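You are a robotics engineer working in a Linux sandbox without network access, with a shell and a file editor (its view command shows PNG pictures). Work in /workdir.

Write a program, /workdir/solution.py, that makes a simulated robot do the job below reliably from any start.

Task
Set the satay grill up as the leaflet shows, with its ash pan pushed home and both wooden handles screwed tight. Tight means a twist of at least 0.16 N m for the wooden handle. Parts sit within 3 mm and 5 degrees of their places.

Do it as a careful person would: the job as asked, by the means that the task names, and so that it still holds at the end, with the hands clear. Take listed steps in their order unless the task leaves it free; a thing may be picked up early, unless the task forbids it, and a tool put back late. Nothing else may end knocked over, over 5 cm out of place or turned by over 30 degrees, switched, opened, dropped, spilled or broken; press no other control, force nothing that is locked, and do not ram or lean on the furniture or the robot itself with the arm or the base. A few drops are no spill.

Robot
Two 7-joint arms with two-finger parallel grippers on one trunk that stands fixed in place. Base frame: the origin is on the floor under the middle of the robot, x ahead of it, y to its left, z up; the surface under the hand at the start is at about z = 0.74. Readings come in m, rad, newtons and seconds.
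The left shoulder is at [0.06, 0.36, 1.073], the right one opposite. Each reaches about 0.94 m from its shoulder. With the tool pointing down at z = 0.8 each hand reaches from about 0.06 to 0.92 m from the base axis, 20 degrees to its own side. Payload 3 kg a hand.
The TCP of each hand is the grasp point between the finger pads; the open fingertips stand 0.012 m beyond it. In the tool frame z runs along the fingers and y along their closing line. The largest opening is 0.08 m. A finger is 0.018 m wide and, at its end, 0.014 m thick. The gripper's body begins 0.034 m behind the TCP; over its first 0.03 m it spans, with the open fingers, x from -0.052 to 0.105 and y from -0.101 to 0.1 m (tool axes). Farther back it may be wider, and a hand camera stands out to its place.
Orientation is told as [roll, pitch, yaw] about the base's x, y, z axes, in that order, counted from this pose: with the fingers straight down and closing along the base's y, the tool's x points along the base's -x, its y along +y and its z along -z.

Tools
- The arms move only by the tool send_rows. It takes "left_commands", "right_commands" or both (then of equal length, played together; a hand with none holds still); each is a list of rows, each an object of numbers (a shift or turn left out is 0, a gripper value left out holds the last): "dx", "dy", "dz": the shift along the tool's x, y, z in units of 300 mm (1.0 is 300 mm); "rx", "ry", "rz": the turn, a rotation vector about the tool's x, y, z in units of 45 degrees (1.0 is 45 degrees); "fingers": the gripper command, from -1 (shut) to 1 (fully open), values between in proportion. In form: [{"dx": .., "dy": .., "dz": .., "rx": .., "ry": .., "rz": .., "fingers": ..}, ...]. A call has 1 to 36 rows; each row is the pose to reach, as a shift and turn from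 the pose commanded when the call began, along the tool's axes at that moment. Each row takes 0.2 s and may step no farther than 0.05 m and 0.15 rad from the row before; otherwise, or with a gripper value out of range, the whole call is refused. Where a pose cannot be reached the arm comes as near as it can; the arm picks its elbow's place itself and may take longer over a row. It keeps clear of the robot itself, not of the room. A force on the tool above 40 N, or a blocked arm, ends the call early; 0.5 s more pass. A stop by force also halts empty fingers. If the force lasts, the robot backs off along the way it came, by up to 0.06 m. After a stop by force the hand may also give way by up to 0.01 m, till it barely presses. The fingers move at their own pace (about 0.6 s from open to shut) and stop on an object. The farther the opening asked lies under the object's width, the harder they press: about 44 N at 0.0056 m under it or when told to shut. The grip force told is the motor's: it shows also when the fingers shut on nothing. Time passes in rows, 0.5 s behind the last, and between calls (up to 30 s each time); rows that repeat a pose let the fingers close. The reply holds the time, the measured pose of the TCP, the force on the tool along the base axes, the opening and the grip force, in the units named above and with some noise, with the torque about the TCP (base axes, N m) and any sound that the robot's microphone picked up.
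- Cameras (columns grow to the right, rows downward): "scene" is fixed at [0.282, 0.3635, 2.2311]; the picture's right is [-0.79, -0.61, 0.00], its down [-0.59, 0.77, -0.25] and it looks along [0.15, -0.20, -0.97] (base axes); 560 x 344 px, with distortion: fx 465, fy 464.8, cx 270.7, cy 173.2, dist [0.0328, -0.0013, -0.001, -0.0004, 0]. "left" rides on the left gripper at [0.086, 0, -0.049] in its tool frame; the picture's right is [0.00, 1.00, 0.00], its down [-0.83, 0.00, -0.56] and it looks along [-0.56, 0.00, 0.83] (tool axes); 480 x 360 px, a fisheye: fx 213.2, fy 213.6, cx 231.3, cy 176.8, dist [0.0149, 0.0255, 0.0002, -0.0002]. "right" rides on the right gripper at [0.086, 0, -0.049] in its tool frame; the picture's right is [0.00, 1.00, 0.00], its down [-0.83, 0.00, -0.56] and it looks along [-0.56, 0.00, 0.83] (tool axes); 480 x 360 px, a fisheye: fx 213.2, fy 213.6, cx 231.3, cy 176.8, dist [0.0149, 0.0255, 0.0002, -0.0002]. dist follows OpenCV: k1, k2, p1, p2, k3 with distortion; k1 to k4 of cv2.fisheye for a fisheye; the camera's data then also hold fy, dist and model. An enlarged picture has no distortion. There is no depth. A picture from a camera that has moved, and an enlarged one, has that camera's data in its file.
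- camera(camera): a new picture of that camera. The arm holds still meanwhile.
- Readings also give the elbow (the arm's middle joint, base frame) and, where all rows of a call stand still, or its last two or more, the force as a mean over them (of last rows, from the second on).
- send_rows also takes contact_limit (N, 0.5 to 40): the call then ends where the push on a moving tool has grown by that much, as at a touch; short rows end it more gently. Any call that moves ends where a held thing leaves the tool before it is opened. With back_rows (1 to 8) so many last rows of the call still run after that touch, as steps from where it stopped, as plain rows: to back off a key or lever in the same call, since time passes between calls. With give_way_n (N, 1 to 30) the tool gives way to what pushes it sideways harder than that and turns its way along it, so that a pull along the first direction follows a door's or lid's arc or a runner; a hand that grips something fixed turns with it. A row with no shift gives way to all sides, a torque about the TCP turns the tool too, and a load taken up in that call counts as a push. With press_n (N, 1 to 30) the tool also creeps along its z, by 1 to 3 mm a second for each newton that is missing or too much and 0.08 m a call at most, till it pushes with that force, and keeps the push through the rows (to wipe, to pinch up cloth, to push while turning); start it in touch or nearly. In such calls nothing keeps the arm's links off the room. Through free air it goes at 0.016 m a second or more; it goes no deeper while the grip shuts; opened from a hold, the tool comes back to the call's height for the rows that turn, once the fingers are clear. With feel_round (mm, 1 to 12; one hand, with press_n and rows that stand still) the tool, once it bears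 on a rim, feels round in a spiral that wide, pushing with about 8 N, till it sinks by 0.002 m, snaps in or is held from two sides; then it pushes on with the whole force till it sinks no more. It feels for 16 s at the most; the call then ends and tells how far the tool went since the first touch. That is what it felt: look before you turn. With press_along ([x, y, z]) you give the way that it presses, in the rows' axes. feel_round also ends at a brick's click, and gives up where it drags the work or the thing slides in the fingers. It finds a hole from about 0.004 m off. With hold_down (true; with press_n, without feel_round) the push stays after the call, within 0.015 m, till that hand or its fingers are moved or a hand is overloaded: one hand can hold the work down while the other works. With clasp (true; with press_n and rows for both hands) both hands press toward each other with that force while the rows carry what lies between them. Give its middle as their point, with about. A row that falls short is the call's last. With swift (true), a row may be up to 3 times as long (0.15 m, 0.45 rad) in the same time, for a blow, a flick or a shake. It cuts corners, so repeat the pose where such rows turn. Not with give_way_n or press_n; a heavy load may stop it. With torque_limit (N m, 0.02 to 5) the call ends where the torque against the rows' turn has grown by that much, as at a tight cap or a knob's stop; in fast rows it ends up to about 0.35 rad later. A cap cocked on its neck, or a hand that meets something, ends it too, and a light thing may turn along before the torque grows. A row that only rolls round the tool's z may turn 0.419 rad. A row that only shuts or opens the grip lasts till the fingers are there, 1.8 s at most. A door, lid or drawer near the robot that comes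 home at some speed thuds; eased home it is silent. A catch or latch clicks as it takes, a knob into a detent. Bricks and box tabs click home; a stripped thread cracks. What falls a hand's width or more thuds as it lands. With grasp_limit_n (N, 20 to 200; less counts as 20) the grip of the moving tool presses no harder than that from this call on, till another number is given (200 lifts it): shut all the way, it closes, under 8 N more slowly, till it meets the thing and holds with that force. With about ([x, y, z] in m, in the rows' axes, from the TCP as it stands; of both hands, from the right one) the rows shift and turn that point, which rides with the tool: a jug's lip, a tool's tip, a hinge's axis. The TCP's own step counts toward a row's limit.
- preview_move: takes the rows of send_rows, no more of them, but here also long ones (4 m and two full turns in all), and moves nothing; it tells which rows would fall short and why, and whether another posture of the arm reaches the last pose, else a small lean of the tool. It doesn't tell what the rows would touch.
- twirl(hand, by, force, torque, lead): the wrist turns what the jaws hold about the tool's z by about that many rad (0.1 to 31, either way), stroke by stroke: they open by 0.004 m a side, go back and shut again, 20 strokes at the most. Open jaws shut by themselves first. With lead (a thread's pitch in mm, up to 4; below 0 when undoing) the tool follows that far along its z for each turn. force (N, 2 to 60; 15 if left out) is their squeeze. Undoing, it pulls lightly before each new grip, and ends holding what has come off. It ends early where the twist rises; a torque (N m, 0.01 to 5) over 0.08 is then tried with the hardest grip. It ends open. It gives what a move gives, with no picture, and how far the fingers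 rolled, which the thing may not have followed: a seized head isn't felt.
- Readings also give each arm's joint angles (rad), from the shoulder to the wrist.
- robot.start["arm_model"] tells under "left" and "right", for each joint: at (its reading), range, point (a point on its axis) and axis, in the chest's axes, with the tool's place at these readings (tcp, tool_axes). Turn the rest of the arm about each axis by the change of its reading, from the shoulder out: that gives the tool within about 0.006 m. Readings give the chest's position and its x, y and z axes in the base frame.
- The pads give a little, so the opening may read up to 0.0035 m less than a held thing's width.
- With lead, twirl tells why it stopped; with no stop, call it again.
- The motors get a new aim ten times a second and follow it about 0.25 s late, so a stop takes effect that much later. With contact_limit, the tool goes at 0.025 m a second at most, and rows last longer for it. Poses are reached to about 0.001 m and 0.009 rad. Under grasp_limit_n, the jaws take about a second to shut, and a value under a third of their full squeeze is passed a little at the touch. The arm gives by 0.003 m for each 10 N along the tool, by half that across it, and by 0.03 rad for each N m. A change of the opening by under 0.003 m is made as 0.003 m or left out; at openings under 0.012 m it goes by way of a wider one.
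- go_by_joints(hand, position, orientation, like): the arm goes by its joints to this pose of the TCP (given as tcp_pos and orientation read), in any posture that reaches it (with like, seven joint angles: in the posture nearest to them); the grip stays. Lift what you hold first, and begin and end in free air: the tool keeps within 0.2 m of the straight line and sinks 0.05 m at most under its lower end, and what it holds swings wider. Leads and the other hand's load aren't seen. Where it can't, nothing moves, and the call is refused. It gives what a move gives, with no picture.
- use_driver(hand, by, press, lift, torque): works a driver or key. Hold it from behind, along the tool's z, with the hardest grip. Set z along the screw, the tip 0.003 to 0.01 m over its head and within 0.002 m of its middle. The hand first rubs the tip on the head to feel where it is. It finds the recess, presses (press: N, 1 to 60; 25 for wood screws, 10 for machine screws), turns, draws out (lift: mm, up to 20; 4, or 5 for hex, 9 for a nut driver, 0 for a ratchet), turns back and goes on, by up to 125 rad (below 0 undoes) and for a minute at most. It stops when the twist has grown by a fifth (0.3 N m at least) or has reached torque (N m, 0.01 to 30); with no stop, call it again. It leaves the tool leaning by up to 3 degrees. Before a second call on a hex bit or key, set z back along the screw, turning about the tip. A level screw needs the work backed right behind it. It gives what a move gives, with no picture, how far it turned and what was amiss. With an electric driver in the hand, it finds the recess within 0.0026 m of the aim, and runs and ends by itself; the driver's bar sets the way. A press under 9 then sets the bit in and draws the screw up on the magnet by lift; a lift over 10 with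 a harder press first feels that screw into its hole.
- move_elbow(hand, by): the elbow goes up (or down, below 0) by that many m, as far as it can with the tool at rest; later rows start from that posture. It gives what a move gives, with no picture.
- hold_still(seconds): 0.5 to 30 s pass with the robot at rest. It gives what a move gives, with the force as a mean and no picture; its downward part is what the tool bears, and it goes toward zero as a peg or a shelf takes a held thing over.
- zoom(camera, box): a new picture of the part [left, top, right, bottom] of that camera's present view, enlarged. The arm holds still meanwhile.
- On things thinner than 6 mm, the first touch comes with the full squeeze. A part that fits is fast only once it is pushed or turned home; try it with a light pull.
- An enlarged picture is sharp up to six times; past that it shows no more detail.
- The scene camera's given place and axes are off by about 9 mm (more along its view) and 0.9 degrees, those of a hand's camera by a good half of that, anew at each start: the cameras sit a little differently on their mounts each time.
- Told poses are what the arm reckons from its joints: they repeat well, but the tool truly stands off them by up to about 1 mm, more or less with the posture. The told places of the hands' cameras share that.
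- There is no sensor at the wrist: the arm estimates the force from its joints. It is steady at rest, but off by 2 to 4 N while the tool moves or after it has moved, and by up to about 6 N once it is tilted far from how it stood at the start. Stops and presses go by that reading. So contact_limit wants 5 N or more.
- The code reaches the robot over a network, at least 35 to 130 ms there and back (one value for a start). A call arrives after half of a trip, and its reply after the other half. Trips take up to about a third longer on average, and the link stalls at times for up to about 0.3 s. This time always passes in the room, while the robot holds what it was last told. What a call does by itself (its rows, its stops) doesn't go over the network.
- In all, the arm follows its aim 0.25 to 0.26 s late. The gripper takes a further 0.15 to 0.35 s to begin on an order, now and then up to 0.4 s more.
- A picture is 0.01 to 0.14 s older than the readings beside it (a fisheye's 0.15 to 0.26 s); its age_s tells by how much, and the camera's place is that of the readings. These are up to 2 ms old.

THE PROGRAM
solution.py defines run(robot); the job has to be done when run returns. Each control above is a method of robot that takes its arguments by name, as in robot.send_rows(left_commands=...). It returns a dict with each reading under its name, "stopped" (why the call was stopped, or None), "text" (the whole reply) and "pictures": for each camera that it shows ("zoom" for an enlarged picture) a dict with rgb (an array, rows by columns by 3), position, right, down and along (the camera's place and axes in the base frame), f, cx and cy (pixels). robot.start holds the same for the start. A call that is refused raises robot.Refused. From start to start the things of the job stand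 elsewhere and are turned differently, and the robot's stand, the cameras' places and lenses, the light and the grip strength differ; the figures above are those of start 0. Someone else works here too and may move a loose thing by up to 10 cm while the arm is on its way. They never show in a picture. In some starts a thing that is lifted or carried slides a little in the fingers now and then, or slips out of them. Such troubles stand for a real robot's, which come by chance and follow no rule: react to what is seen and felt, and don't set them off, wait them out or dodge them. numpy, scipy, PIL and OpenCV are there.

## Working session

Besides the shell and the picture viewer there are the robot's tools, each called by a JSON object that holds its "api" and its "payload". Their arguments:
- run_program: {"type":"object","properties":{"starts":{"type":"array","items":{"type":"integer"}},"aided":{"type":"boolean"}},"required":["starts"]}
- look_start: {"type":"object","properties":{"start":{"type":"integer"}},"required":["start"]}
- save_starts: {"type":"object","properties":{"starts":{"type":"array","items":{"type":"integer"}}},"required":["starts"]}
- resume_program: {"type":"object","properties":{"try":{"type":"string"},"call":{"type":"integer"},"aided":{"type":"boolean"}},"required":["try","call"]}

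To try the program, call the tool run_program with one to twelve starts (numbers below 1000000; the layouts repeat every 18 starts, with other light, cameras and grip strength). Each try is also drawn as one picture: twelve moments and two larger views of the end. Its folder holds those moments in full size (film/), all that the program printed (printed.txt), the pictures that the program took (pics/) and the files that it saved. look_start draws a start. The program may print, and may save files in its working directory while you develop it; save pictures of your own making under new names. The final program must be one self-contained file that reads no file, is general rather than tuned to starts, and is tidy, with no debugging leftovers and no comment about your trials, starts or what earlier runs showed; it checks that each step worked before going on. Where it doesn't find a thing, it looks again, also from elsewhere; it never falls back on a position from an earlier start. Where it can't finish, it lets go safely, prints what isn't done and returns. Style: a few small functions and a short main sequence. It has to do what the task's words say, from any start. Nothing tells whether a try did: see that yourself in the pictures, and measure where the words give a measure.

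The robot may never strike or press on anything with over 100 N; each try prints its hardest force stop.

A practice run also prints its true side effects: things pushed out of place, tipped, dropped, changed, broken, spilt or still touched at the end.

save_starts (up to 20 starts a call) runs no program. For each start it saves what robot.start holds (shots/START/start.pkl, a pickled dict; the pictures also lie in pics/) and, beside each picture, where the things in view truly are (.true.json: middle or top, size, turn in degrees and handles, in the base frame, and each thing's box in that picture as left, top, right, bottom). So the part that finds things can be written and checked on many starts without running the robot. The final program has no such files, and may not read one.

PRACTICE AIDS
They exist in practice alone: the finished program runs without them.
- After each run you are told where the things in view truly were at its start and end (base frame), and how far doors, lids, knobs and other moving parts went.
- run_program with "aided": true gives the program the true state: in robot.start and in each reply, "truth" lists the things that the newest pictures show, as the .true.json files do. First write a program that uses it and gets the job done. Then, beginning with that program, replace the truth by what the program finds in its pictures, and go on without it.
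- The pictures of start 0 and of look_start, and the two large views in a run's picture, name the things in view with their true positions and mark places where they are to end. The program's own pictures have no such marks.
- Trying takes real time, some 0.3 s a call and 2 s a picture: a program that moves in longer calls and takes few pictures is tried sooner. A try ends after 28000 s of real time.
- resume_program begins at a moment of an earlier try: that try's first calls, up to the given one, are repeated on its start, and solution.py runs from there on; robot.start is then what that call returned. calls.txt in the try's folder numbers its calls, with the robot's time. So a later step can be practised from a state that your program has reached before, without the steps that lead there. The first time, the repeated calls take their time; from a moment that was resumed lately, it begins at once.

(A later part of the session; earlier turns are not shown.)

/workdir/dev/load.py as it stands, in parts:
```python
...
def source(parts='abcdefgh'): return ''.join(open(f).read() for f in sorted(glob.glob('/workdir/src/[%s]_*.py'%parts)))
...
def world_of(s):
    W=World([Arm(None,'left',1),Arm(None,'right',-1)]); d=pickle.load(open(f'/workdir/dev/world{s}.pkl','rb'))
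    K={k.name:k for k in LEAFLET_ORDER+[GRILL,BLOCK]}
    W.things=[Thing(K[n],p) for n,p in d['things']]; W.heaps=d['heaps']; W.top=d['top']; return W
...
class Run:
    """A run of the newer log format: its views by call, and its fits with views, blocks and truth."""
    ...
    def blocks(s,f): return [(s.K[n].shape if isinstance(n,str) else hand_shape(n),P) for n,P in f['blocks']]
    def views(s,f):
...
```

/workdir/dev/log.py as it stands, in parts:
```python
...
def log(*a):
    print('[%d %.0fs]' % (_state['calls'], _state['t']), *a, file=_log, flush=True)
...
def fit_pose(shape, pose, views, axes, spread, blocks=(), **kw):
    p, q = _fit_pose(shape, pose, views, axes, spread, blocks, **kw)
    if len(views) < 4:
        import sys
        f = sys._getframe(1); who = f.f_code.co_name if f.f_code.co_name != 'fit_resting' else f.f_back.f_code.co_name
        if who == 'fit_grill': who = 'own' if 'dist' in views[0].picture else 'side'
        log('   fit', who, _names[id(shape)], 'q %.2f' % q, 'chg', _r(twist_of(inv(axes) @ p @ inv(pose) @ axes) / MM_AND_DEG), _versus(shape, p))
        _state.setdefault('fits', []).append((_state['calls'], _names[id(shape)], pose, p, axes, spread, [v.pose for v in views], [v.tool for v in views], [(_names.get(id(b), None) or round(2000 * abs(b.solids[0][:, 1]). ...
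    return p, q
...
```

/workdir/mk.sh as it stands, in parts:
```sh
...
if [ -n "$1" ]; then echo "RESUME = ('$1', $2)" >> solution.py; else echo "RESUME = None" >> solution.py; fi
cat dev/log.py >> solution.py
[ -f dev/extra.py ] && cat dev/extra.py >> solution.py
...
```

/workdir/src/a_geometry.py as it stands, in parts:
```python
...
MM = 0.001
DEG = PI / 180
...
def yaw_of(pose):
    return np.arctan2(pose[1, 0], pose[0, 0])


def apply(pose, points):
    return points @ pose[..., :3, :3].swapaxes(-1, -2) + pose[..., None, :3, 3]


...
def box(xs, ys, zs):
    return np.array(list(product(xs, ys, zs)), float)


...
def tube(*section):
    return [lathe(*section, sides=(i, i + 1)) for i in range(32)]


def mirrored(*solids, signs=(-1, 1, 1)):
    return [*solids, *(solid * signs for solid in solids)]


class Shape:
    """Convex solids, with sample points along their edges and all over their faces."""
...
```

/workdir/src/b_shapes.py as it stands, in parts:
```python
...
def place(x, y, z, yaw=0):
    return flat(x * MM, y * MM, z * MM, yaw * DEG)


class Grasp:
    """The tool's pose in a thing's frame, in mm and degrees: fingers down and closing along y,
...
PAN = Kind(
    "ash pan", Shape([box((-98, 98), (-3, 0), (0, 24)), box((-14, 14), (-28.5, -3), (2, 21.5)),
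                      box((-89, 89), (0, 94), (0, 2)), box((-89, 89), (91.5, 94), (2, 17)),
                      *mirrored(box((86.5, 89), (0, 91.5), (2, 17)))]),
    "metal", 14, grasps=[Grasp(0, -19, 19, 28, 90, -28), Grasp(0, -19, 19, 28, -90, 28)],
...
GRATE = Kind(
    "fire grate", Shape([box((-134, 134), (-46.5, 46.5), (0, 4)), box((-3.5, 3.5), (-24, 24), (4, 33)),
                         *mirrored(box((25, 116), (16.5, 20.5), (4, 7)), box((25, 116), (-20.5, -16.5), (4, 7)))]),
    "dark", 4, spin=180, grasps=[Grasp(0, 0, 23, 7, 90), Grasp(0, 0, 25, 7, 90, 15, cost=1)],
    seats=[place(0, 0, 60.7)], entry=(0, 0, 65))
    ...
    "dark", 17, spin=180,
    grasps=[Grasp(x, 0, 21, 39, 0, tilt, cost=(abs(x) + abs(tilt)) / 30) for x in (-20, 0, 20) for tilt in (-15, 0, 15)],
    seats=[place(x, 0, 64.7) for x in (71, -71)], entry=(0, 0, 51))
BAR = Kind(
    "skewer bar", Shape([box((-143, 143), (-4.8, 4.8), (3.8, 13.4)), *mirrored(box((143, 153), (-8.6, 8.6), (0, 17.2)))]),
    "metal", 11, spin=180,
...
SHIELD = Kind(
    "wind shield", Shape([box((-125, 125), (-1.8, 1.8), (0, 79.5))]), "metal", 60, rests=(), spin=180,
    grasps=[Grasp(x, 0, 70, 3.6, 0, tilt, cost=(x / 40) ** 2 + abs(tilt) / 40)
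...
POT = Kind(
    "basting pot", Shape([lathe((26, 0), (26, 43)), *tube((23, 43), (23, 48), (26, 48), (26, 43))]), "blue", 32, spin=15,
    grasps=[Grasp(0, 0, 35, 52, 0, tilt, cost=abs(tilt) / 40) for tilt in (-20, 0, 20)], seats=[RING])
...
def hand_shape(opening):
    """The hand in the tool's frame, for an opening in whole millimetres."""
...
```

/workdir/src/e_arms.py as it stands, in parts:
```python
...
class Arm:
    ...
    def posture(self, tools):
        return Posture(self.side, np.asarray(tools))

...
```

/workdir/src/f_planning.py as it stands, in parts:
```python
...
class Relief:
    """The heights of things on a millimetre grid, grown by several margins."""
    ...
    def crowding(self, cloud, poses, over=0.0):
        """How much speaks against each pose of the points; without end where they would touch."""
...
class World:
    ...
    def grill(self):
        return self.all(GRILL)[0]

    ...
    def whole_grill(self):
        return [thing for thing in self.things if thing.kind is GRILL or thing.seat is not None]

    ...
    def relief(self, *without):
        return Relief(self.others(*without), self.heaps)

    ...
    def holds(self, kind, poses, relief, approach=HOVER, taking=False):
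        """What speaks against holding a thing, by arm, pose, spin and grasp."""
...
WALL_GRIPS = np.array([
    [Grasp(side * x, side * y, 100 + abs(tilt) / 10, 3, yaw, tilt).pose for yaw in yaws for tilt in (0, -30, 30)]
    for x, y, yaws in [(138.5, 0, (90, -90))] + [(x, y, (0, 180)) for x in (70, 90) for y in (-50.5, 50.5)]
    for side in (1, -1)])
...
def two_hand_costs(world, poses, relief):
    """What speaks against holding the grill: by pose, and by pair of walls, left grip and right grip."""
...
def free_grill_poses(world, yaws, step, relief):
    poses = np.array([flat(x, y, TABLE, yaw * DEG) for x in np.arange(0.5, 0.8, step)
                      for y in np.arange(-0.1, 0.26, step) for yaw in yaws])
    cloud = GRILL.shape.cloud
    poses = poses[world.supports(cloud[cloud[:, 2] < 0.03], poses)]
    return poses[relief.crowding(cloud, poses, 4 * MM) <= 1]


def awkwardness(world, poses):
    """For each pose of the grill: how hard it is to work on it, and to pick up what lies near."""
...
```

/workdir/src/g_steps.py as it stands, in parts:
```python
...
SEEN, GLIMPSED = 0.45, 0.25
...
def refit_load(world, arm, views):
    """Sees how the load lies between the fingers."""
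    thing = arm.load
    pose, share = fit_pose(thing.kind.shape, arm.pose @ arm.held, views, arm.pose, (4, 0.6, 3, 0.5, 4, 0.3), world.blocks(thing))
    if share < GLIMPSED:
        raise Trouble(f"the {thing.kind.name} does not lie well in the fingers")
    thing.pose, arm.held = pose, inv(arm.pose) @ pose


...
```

```bash
cd /workdir && grep -h "FIT_IN" -A8 runs/015_start14/log.txt | grep "check_seated" | cut -c1-200; python - <<'E'
s=open('src/b_shapes.py').read()
def rep(a,b):
    global s
    assert a in s,a; s=s.replace(a,b)
rep('''Shape([box((-98, 98), (-3, 0), (0, 24)), box((-14, 14), (-28.5, -3), (2, 21.5)),
                      box((-89, 89), (0, 94), (0, 2)), box((-89, 89), (91.5, 94), (2, 17)),
                      *mirrored(box((86.5, 89), (0, 91.5), (2, 17)))]),''','''Shape([box((-97.8, 97.8), (-2.5, 0), (0, 24.5)), box((-14, 14), (-28.2, -2.5), (2.5, 22)),
                      box((-88.2, 88.2), (0, 93.5), (0, 2.5)), *mirrored(box((85.7, 88.2), (2.5, 91), (2.5, 17))),
                      *(box((-88.2, 88.2), (y, y + 2.5), (2.5, 17)) for y in (0, 91))]),''')
rep('''Shape([box((-134, 134), (-46.5, 46.5), (0, 4)), box((-3.5, 3.5), (-24, 24), (4, 33)),
                         *mirrored(box((25, 116), (16.5, 20.5), (4, 7)), box((25, 116), (-20.5, -16.5), (4, 7)))]),''','''Shape([box((-134, 134), (-46.5, 46.5), (0, 3)), box((-4, 4), (-23.2, 23.2), (3, 33.2)),
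                         *mirrored(*(box((25, 117), (y - 1.5, y + 1.5), (3, 11.3)) for y in (18, -18)))]),''')
rep("Grasp(0, 0, 23, 7, 90), Grasp(0, 0, 25, 7, 90, 15, cost=1)","Grasp(0, 0, 23, 8, 90), Grasp(0, 0, 25, 8, 90, 15, cost=1)")
rep("place(x, 0, 64.7) for x in (71, -71)], entry=(0, 0, 51)","place(x, 0, 64) for x in (71, -71)], entry=(0, 0, 52)")
rep("box((-143, 143), (-4.8, 4.8), (3.8, 13.4)), *mirrored(box((143, 153), (-8.6, 8.6), (0, 17.2)))","box((-144.5, 144.5), (-4.8, 4.8), (4, 13.6)), *mirrored(box((144.5, 153), (-8.8, 8.8), (0, 17.6)))")
rep("(-1.8, 1.8), (0, 79.5))","(-1.8, 1.8), (0, 80))")
rep("tube((23, 43), (23, 48)","tube((23.5, 43), (23.5, 48)")
open('src/b_shapes.py','w').write(s)
E
cat > /tmp/g1.py <<'E'
exec(open('/workdir/dev/load.py').read()); exec(source('abcde'))
np.set_printoptions(suppress=True,linewidth=200,precision=1)
name=sys.argv[1]
for run in sys.argv[2:]:
    R=Run(run); held=None
    for f in R.fits:
        k=f['kind']
        if not k.name.endswith(name): continue
        if f['who']=='refit': held=None
        if f['who']!='refit_load': continue
        V=R.views(f); T=f['axes']; bl=R.blocks(f)
        if held is None: held=inv(T)@f['init']
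        out=[]
        for spread in ((1,0.5,1,0.3,1,0.3),(4,0.6,3,0.5,4,0.3)):
            p,q=fit_pose(k.shape,T@held,V,T,spread,bl); out.append('q %.2f err %s tilt %4.1f'%(q,(apply(p,k.shape.middle)[0]-f['true'])/MM,np.arccos(p[2,2].clip(-1,1))/DEG))
        print(f['call'],len(V),'true tilt',f['tilt'],' | '.join(out))
E
python /tmp/g1.py grate 016_start14 > /tmp/a1.txt & python /tmp/g1.py grate 016_start13 > /tmp/a2.txt; wait; cat /tmp/a1.txt /tmp/a2.txt
```

```text
190 1 true tilt 0.0 q 0.73 err [ 0.7 -0.7 -0.2] tilt  0.1 | q 0.73 err [ 0.7 -0.6 -0.2] tilt  0.1
193 2 true tilt 0.0 q 0.70 err [-0.   0.   0.6] tilt  0.3 | q 0.69 err [-0.   0.   0.6] tilt  0.3
198 2 true tilt 4.0 q 0.66 err [ 0.1 -0.7  0.5] tilt  4.4 | q 0.67 err [ 0.1 -0.7  0.5] tilt  4.4
201 2 true tilt 2.0 q 0.68 err [ 0.8 -0.8  1.1] tilt  2.5 | q 0.68 err [ 0.8 -0.8  1.1] tilt  2.5
206 2 true tilt 0.0 q 0.75 err [-0.5 -0.1  0.6] tilt  1.1 | q 0.76 err [-0.2 -0.1  0.6] tilt  0.8
209 2 true tilt 0.0 q 0.67 err [1.  0.1 0.5] tilt  0.6 | q 0.67 err [1.  0.1 0.5] tilt  0.6
213 2 true tilt 11.0 q 0.70 err [-0.1 -0.3  0.7] tilt 10.5 | q 0.70 err [-0.  -0.3  0.7] tilt 10.6
219 2 true tilt 19.0 q 0.54 err [-1.6 -0.9 -0.4] tilt 16.9 | q 0.65 err [-1.2 -0.8 -0.3] tilt 19.5
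222 2 true tilt 19.0 q 0.41 err [-0.5 -0.  -1.6] tilt  8.3 | q 0.68 err [ 0.7 -0.2  1.1] tilt 18.0
225 2 true tilt 14.0 q 0.41 err [ 0.5 -0.8 -1.5] tilt  3.3 | q 0.66 err [ 0.2 -0.7  0.2] tilt 14.1
229 2 true tilt 18.0 q 0.34 err [ 0.4 -0.8  3. ] tilt  9.2 | q 0.72 err [-0.3 -0.7 -0.1] tilt 18.7
275 1 true tilt 0.0 q 0.76 err [ 0.3 -0.1  0.7] tilt  0.1 | q 0.75 err [ 0.3 -0.1  0.7] tilt  0.1
278 2 true tilt 5.0 q 0.66 err [0.4 0.  1.2] tilt  4.8 | q 0.66 err [0.4 0.  1.2] tilt  4.8
283 2 true tilt 2.0 q 0.67 err [ 0.4 -0.7  0.7] tilt  1.8 | q 0.67 err [ 0.4 -0.8  0.7] tilt  1.9
289 2 true tilt 0.0 q 0.75 err [-1.  -0.5 -0.3] tilt  0.7 | q 0.74 err [-1.  -0.5 -0.4] tilt  0.6
292 2 true tilt 0.0 q 0.68 err [ 1.  -0.3  1.3] tilt  0.3 | q 0.69 err [ 1.  -0.3  1.3] tilt  0.3
297 2 true tilt 11.0 q 0.70 err [ 0.4 -0.6  1.3] tilt 10.5 | q 0.70 err [ 0.4 -0.6  1.3] tilt 10.6
302 2 true tilt 3.0 q 0.69 err [ 0.  -0.5  0.6] tilt  3.1 | q 0.68 err [ 0.  -0.5  0.6] tilt  3.2
307 2 true tilt 1.0 q 0.69 err [ 0.5 -0.5  0.7] tilt  0.7 | q 0.69 err [ 0.5 -0.5  0.7] tilt  0.7
313 2 true tilt 0.0 q 0.76 err [-1.  -0.9  0.2] tilt  0.8 | q 0.76 err [-0.9 -0.9  0.2] tilt  0.6
316 2 true tilt 1.0 q 0.66 err [ 0.5 -0.8  0.1] tilt  0.6 | q 0.66 err [ 0.6 -0.8  0.1] tilt  0.6
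319 2 true tilt 9.0 q 0.71 err [-0.1 -0.1  1. ] tilt  8.8 | q 0.71 err [-0.1 -0.1  1. ] tilt  8.8
324 2 true tilt 0.0 q 0.67 err [-0.2 -0.8  0.1] tilt  0.2 | q 0.67 err [-0.2 -0.8  0.1] tilt  0.2
328 2 true tilt 0.0 q 0.71 err [-0.7 -0.5  0.1] tilt  0.7 | q 0.55 err [ 0.4 -0.5  3.2] tilt  8.3
374 1 true tilt 0.0 q 0.73 err [-0.3 -0.5 -0.2] tilt  0.2 | q 0.74 err [-0.3 -0.5 -0.1] tilt  0.2
377 2 true tilt 4.0 q 0.67 err [ 0.1 -0.6  0.6] tilt  4.4 | q 0.67 err [ 0.1 -0.6  0.6] tilt  4.4
381 2 true tilt 0.0 q 0.70 err [-0.8 -0.7  0.5] tilt  1.9 | q 0.71 err [-0.3 -0.7  0.4] tilt  0.8
384 2 true tilt 0.0 q 0.68 err [0.7 0.  1.1] tilt  0.1 | q 0.68 err [0.7 0.  1.1] tilt  0.0
389 2 true tilt 2.0 q 0.67 err [ 1.1 -0.4  0.6] tilt  2.4 | q 0.68 err [ 1.1 -0.4  0.6] tilt  2.3
392 2 true tilt 1.0 q 0.68 err [-0.1 -0.9  0.9] tilt  0.8 | q 0.68 err [-0.  -0.9  0.9] tilt  0.7
396 2 true tilt 0.0 q 0.71 err [-1.  -0.6  0.2] tilt  1.7 | q 0.73 err [-0.5 -0.6 -0. ] tilt  0.7
399 2 true tilt 0.0 q 0.68 err [ 0.9 -1.   0.5] tilt  0.2 | q 0.68 err [ 0.9 -1.   0.5] tilt  0.1
403 2 true tilt 3.0 q 0.71 err [0.7 0.2 0.6] tilt  2.8 | q 0.72 err [0.7 0.2 0.6] tilt  2.9
407 2 true tilt 0.0 q 0.67 err [ 0.5 -0.4  0.1] tilt  0.6 | q 0.68 err [ 0.5 -0.4  0.1] tilt  0.5
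411 2 true tilt 0.0 q 0.69 err [-1.5 -0.5  0.2] tilt  1.6 | q 0.73 err [-0.9 -0.5  0. ] tilt  0.3
199 1 true tilt 0.0 q 0.71 err [-0.5  0.3  0.4] tilt  0.3 | q 0.71 err [-0.5  0.2  0.4] tilt  0.3
202 2 true tilt 1.0 q 0.71 err [-0.4  1.  -0. ] tilt  0.5 | q 0.71 err [-0.4  1.  -0. ] tilt  0.4
206 2 true tilt 0.0 q 0.66 err [ 0.4  0.9 -0.4] tilt  0.3 | q 0.62 err [-4.5  1.7 -3.9] tilt  1.4
209 2 true tilt 0.0 q 0.72 err [ 0.3  0.7 -0.3] tilt  0.1 | q 0.73 err [ 0.3  0.7 -0.3] tilt  0.1
213 2 true tilt 0.0 q 0.72 err [ 0.2  1.1 -0.2] tilt  0.1 | q 0.72 err [ 0.2  1.1 -0.2] tilt  0.1
218 2 true tilt 0.0 q 0.63 err [ 0.1  0.9 -0.6] tilt  0.6 | q 0.30 err [-2.1  1.  -2.5] tilt  4.5
221 2 true tilt 0.0 q 0.70 err [-0.3  1.2  0.5] tilt  0.1 | q 0.70 err [-0.3  1.2  0.5] tilt  0.1
226 2 true tilt 0.0 q 0.71 err [-0.4  1.4 -0.2] tilt  0.1 | q 0.71 err [-0.5  1.4 -0.2] tilt  0.1
231 2 true tilt 3.0 q 0.67 err [-0.4  1.5  0. ] tilt  2.8 | q 0.67 err [-0.4  1.5  0. ] tilt  2.7
236 2 true tilt 1.0 q 0.58 err [ 0.5  1.  -0.2] tilt  2.2 | q 0.28 err [-3.   1.5 -3.2] tilt  0.7
282 1 true tilt 0.0 q 0.68 err [ 0.1  0.9 -0. ] tilt  0.3 | q 0.69 err [0.1 0.8 0. ] tilt  0.3
285 2 true tilt 0.0 q 0.70 err [0.2 1.  0.1] tilt  0.2 | q 0.71 err [0.1 0.9 0.2] tilt  0.2
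290 2 true tilt 2.0 q 0.70 err [-0.1  0.6 -0.3] tilt  2.4 | q 0.70 err [-0.2  0.6 -0.3] tilt  2.4
294 2 true tilt 4.0 q 0.72 err [-0.3  0.9 -0.6] tilt  4.3 | q 0.73 err [-0.3  0.9 -0.6] tilt  4.3
298 2 true tilt 0.0 q 0.69 err [-0.1  0.9 -0.5] tilt  0.3 | q 0.69 err [-0.1  0.9 -0.5] tilt  0.3
304 2 true tilt 0.0 q 0.50 err [ 0.3  1.  -0.4] tilt  0.5 | q 0.42 err [-7.5  1.8 -4.2] tilt  0.8
307 2 true tilt 0.0 q 0.70 err [-0.1  1.   0. ] tilt  0.3 | q 0.70 err [-0.2  1.   0.1] tilt  0.3
311 2 true tilt 0.0 q 0.71 err [-0.1  1.   0.4] tilt  0.3 | q 0.71 err [-0.2  1.   0.4] tilt  0.3
314 2 true tilt 2.0 q 0.72 err [ 0.4  1.  -0.1] tilt  2.7 | q 0.72 err [ 0.3  1.  -0.1] tilt  2.6
318 2 true tilt 1.0 q 0.53 err [ 1.5  1.2 -0.8] tilt  1.9 | q 0.36 err [-0.9  1.2 -2.1] tilt  2.1
321 2 true tilt 2.0 q 0.69 err [-0.2  1.4 -0.4] tilt  2.5 | q 0.69 err [-0.2  1.4 -0.3] tilt  2.4
327 2 true tilt 0.0 q 0.65 err [ 0.3  1.3 -1.5] tilt  2.0 | q 0.41 err [-7.9  2.2 -1.2] tilt  1.0
```

```bash
cd /workdir && python - <<'E'
s=open('src/g_steps.py').read()
s=s.replace('''    thing = arm.load
    pose, share = fit_pose(thing.kind.shape, arm.pose @ arm.held, views, arm.pose, (4, 0.6, 3, 0.5, 4, 0.3), world.blocks(thing))
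    if share < GLIMPSED:
''','''    thing = arm.load
    as_before, slid = (fit_pose(thing.kind.shape, arm.pose @ arm.held, views, arm.pose, spread, world.blocks(thing))
                       for spread in ((1.2, 0.5, 1, 0.3, 1, 0.3), (6, 0.6, 4, 0.5, 5, 0.3)))
    pose, share = slid if slid[1] > as_before[1] else as_before
    if share < GLIMPSED:
''')
open('src/g_steps.py','w').write(s)
s=open('dev/log.py').read()
s=s.replace("        if who == 'fit_grill'","        if who == '<genexpr>': who = 'refit_load' if spread[0] < 2 else 'wide'\n        if who == 'fit_grill'")
open('dev/log.py','w').write(s)
E
export OMP_NUM_THREADS=1 OPENBLAS_NUM_THREADS=1; python /tmp/t8.py 0 1 2 3 4 5 6 7 8 > /tmp/a1.txt 2>&1 & python /tmp/t8.py 9 10 11 12 13 14 15 16 17 > /tmp/a2.txt 2>&1; wait; cat /tmp/a1.txt /tmp/a2.txt | sed 's/, /,/g' | cut -c1-620
```

```text
0 (0.715 0.101 -90) | 27 | carry (0.635 0.020 -90) [[-90,50,100],[90,-50,100]] lift 15 | 5s | handle r6 8.7->[ 0.5  -0.35  0.74] | handle r0 0.4 | handle r2 10.7->[ 0.55 -0.12  0.8 ] | handle l0 0.9 | pan r1 3.5 | grate l0 0.7 | log FAIL | log FAIL | bar r1 9.9 | bar l3 12.1 | shield l7 1.7 | pot r1 2.4 | lid r1 1.3 19
1 (0.703 0.057 -91) | 18 | carry (0.695 0.020 -80) [[-90,50,100],[90,-50,100]] lift 15 | 5s | handle l7 8.8->[ 0.63 -0.13  0.8 ] | handle r0 0.9 | handle r8 12.8->[ 0.63 -0.13  0.8 ] | handle l0 1.0 | pan r1 3.5 | grate l0 1.3 | log FAIL | log FAIL | bar r22 3.9 | bar r4 6.1 | shield l7 1.7 | pot r1 1.5 | lid r1 1.4 15
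2 (0.821 0.159 -96) | 32 | 5s | handle r1 10.0->[0.72 0.03 0.8 ] | handle l0 2.5 | handle FAIL | pan l0 3.7 | grate l0 2.8 | log FAIL | log FAIL | bar r22 9.7->[0.5  0.05 0.74] | bar l22 3.7 | bar FAIL | shield FAIL | pot l1 1.7 | lid r1 1.7 22
3 (0.731 0.015 -89) | 17 | carry (0.695 0.050 -100) [[-138,0,100],[138,0,100]] lift 15 | 5s | handle r8 8.3->[ 0.58 -0.07  0.8 ] | handle r0 0.9 | handle r8 9.1->[ 0.58 -0.07  0.8 ] | handle l0 1.0 | pan r1 3.5 | grate l0 0.6 | log FAIL | log FAIL | bar r22 3.6 | bar r13 4.3 | shield l7 1.8 | pot r1 1.4 | lid r1 1.4 15
4 (0.776 0.129 -87) | 21 | 5s | handle l6 8.4->[0.5  0.5  0.74] | handle l0 0.5 | handle r7 9.9->[ 0.69 -0.01  0.8 ] | handle r0 2.2 | pan r1 3.7 | grate l0 0.8 | log FAIL | log FAIL | bar l13 5.5 | bar l10 7.8 | shield l6 6.3 | pot r1 1.6 | lid r1 1.6 14
5 (0.819 0.041 -97) | 37 | 3s | handle r7 8.6->[ 0.72 -0.09  0.8 ] | handle r0 1.1 | handle FAIL | pan l1 3.8 | grate l1 3.8 | log FAIL | log FAIL | bar r10 9.1 | bar FAIL | shield FAIL | pot r1 1.6 | lid r1 1.7 14
6 (0.710 0.046 -95) | 8 | 4s | handle r6 7.1->[ 0.45 -0.5   0.74] | handle r0 0.4 | handle r8 8.7->[ 0.61 -0.08  0.8 ] | handle l0 1.0 | pan l1 3.5 | grate l0 0.6 | log FAIL | log FAIL | bar r22 3.7 | bar l13 5.6 | shield l7 2.1 | pot r1 1.5 | lid r1 1.4 14
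7 (0.716 0.123 89) | 34 | carry (0.620 0.050 -165) [[90,-50,100],[-90,50,100]] lift 35 | carry (0.695 0.095 -100) [[-90,-50,100],[90,50,100]] lift 35 | 4s | handle r8 8.6->[ 0.58 -0.03  0.8 ] | handle r0 0.9 | handle r6 8.3->[ 0.58 -0.03  0.8 ] | handle l0 1.0 | pan r1 3.6 | grate l0 0.7 | log FAIL | log FAIL | bar r4 6.1 | bar l13 7.5 | shield l7 1.7 | pot r1 1.8 | lid r1 1.5 12
8 (0.701 0.167 87) | 39 | carry (0.710 0.050 165) [[70,-50,103],[-70,50,100]] lift 35 | carry (0.725 0.155 -100) [[-70,-50,100],[70,50,103]] lift 60 | 5s | handle r7 8.4->[0.61 0.03 0.8 ] | handle l0 1.0 | handle r7 8.7->[0.61 0.03 0.8 ] | handle r0 1.0 | pan r1 3.7 | grate l0 0.6 | log FAIL | log FAIL | bar l13 5.4 | bar r22 9.5->[0.45 0.1  0.74] | bar l22 3.6 | shield l7 1.8 | pot l0 2.5 | lid r1 1.5 15
9 (0.662 0.060 -98) | 8 | 6s | handle r7 8.2->[ 0.56 -0.07  0.8 ] | handle r0 0.8 | handle r6 10.2->[ 0.4  -0.3   0.74] | handle l0 0.7 | pan r1 3.4 | grate l0 0.7 | log FAIL | log FAIL | bar r22 3.6 | bar r22 3.9 | shield l7 1.5 | pot r1 1.3 | lid r1 1.4 17
10 (0.819 0.039 84) | 64 | carry (0.740 0.020 90) [[138,0,103],[-138,0,103]] lift 15 | carry (0.680 -0.040 180) [[90,-50,100],[-90,50,100]] lift 35 | carry (0.770 0.050 -100) [[-70,-50,100],[70,50,103]] lift 35 | 2s | handle r6 7.6->[ 0.6  -0.45  0.74] | handle r0 0.6 | handle r4 15.6->[ 0.59 -0.43  0.76] | handle r6 8.5->[ 0.66 -0.07  0.8 ] | handle l0 1.2 | pan l0 3.5 | grate l0 1.4 | log FAIL | log FAIL | bar r13 5.7 | bar r1 13.0 | shield FAIL | pot r1 1.6 | lid r1 1.6 11
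11 (0.759 0.107 86) | 40 | carry (0.650 0.050 -0) [[138,0,103],[-138,0,100]] lift 35 | carry (0.755 0.125 -90) [[-90,50,100],[90,-50,100]] lift 35 | 3s | handle r6 8.2->[ 0.55 -0.3   0.74] | handle r0 0.6 | handle r10 16.8->[ 0.56 -0.33  0.76] | handle r6 7.2->[ 0.55 -0.05  0.74] | handle l0 0.7 | pan l1 3.6 | grate l0 0.7 | log FAIL | log FAIL | bar r10 9.1 | bar l4 9.6 | shield l4 3.5 | pot r1 1.6 | lid r1 1.6 13
12 (0.706 0.174 -91) | 12 | 6s | handle r6 7.1->[ 0.45 -0.35  0.74] | handle r0 0.5 | handle l6 7.6->[ 0.55 -0.2   0.74] | handle l0 0.8 | pan r0 3.7 | grate l0 0.6 | log FAIL | log FAIL | bar l22 3.7 | bar r13 10.5->[0.5  0.15 0.74] | bar l22 3.5 | shield l7 1.6 | pot l1 1.5 | lid r1 1.6 17
13 (0.740 0.110 -96) | 12 | 4s | handle r6 7.2->[ 0.5  -0.4   0.74] | handle r0 0.5 | handle l6 7.4->[0.5  0.5  0.74] | handle l0 0.5 | pan r1 3.7 | grate l0 0.7 | log FAIL | log FAIL | bar l13 4.4 | bar r22 9.5->[0.45 0.05 0.74] | bar l22 3.6 | shield l7 2.7 | pot r1 1.5 | lid r1 1.5 16
14 (0.707 0.027 -92) | 6 | 5s | handle r6 6.8->[ 0.45 -0.4   0.74] | handle r0 0.4 | handle r2 10.2->[ 0.61 -0.11  0.8 ] | handle l0 1.0 | pan r1 3.5 | grate l0 0.6 | log FAIL | log FAIL | bar r22 3.6 | bar r13 4.3 | shield l7 2.7 | pot r1 1.4 | lid r1 1.4 15
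15 (0.743 0.101 -88) | 12 | 4s | handle r6 7.4->[ 0.55 -0.25  0.74] | handle r0 0.6 | handle l6 8.6->[0.5  0.5  0.74] | handle l0 0.5 | pan l1 3.6 | grate l0 0.6 | log FAIL | log FAIL | bar l22 4.3 | bar r22 9.5->[0.45 0.1  0.74] | bar l22 3.6 | shield l4 3.0 | pot r1 1.5 | lid r1 1.5 15
16 (0.665 0.051 -90) | 20 | carry (0.605 0.035 -90) [[-90,50,100],[90,-50,100]] lift 15 | 5s | handle r8 8.5->[ 0.52 -0.1   0.8 ] | handle r0 0.7 | handle r2 12.8->[ 0.48 -0.15  0.76] | handle l6 6.8->[0.45 0.45 0.74] | handle l0 0.3 | pan l0 3.3 | grate l0 1.0 | log FAIL | log FAIL | bar r4 6.2 | bar r3 10.3 | shield l7 1.6 | pot r1 1.4 | lid r1 1.3 19
17 (0.615 0.199 -90) | 19 | carry (0.560 0.170 -90) [[-90,50,100],[90,-50,100]] lift 15 | 4s | handle r8 8.2->[0.47 0.03 0.8 ] | handle l0 0.7 | handle l3 13.4->[ 0.45 -0.12  0.76] | handle r6 6.6->[ 0.45 -0.1   0.74] | handle r0 0.4 | pan r1 3.6 | grate l0 0.4 | log FAIL | log FAIL | bar r22 3.4 | bar l4 9.1 | shield l7 1.4 | pot r1 1.6 | lid r1 1.4 15
```

View /workdir/pics/w0.png

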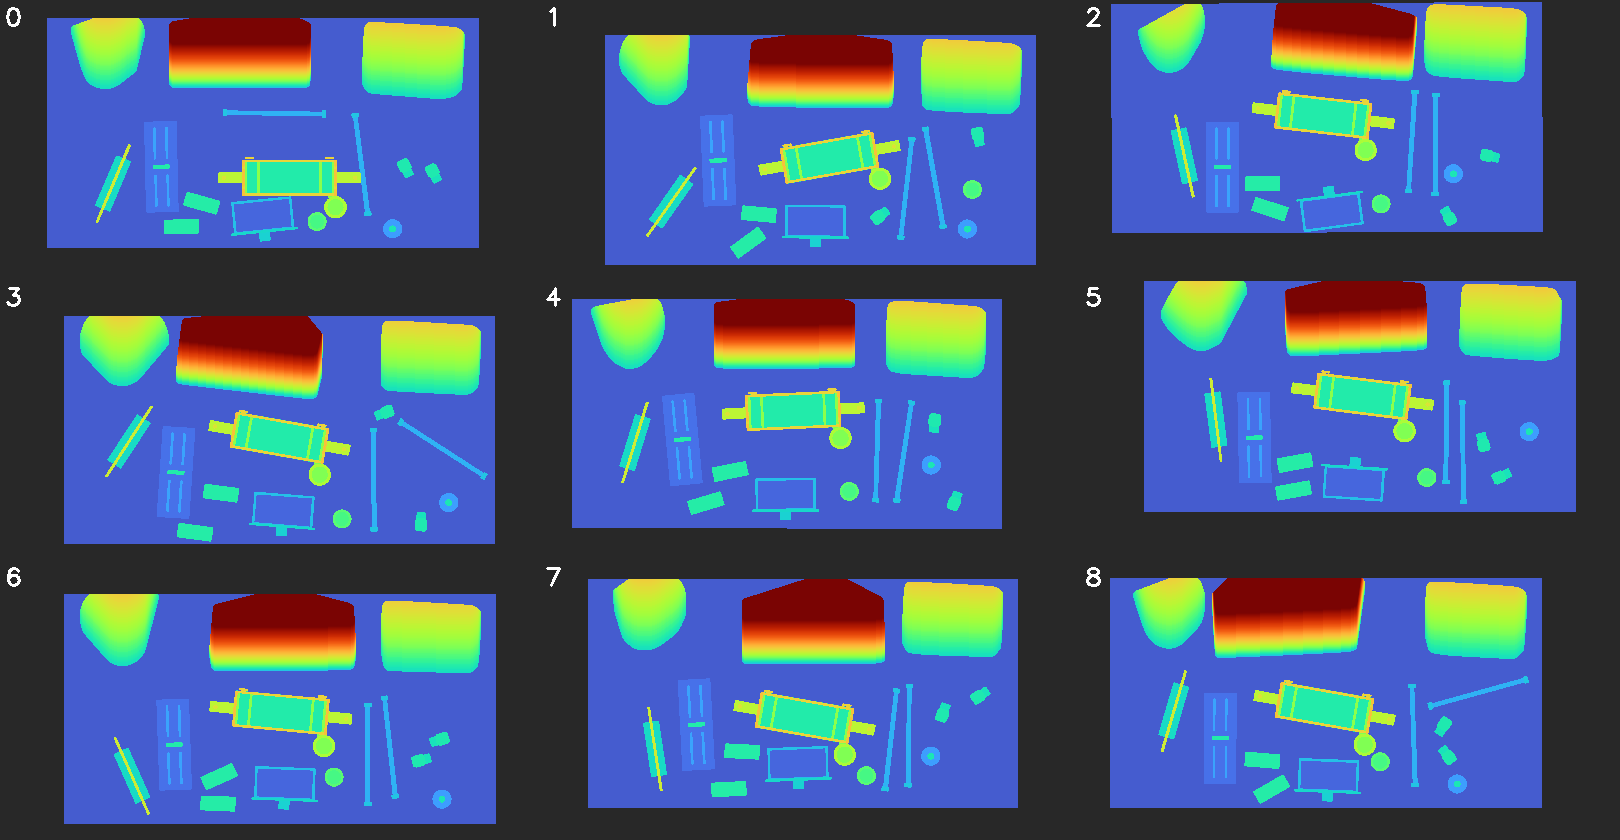

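```bash
cd /workdir && sed -i 's/Grasp(x, 0, 21, 39, 0, tilt/Grasp(x, 0, 23, 39, 0, tilt/' src/b_shapes.py && cat > /tmp/p1.py <<'E'
exec(open('/workdir/dev/load.py').read()); exec(source('abcdef'))
np.set_printoptions(suppress=True,linewidth=200,precision=2)
fm=lambda P:'(%.3f %.3f %.0f)'%(P[0,3],P[1,3],yaw_of(P)/DEG)
for s in (2,5,4,10):
    world=W=world_of(s); here, relief = world.grill.pose, world.relief(*world.whole_grill())
    ends = np.array([here, *free_grill_poses(world, (-100, -90, -80), 0.015, relief)])
    finish = awkwardness(world, ends); holds = two_hand_costs(world, ends, relief)
    print(s,fm(here),finish[0],holds[0].min(),np.isfinite(holds[0]).sum(),len(ends))
    for i in np.argsort(finish)[:4]: print('    ',fm(ends[i]),'%.1f %.1f %.1f'%(finish[i],holds[i].min(),(holds[i]+holds[0]).min()))
    own=Relief(world.whole_grill(), 0 * world.heaps); hand=hand_shape(14).cloud
    if s in(2,5):
      for w in (0,1):
        T=here@WALL_GRIPS[w]; print('  wall',w,'own',own.crowding(hand,T),'rel',relief.crowding(hand,T),'slack',[a.posture(T).slack for a in W.arms])
E
python /tmp/p1.py
```

```text
2 (0.821 0.159 -96) 31.602697054229353 8.336668859633443 8 441
     (0.755 0.140 -90) 22.0 6.0 15.8
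     (0.770 0.155 -90) 22.3 7.1 15.8
     (0.770 0.185 -80) 22.4 7.5 15.8
     (0.785 0.185 -80) 22.5 7.7 16.0
  wall 0 own [3. 3. 3. 3. 3. 3.] rel [0. 0. 0. 0. 0. 0.] slack [array([-0.85,  1.  , -4.51, -0.85, -4.51,  1.  ]), array([-1.46,  0.94, -4.69, -1.46, -4.69,  0.94])]
  wall 1 own [3. 3. 3. 3. 3. 3.] rel [0. 0. 0. 0. 0. 0.] slack [array([ 0.46,  1.  , -3.37,  0.46, -3.37,  0.69]), array([ -7.45,  -5.43, -10.12,  -7.45, -10.12,  -5.43])]
5 (0.819 0.041 -97) 37.00106492328844 8.569999999999999 8 363
     (0.710 0.050 -100) 25.0 6.0 16.8
     (0.800 0.080 -90) 25.9 7.5 17.1
     (0.695 0.050 -100) 26.7 6.0 16.8
     (0.710 0.035 -90) 26.8 6.0 16.8
  wall 0 own [3. 3. 3. 3. 3. 3.] rel [0. 0. 0. 0. 0. 0.] slack [array([-2.59,  0.03, -6.09, -2.59, -6.09,  0.03]), array([ 0.19,  1.  , -3.25,  0.19, -3.25,  1.  ])]
  wall 1 own [3. 3. 3. 3. 3. 3.] rel [0. 0. 0. 0. 0. 0.] slack [array([-0.12,  1.  , -3.93, -0.12, -3.93,  1.  ]), array([-5.04, -2.86, -7.93, -5.04, -7.93, -2.86])]
4 (0.776 0.129 -87) 20.957659671032417 7.148101827530519 23 533
     (0.755 0.200 -100) 12.2 7.0 14.4
     (0.755 0.185 -100) 12.3 7.0 14.4
     (0.740 0.155 -100) 12.4 6.0 13.1
     (0.755 0.170 -100) 12.5 6.4 13.6
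10 (0.819 0.039 84) 42.011218967810755 8.569999999999999 8 206
     (0.800 0.050 -100) 26.5 7.5 inf
     (0.770 0.050 -100) 26.7 6.6 inf
     (0.785 0.050 -100) 27.1 6.7 inf
     (0.800 0.065 -90) 27.5 7.5 inf
```

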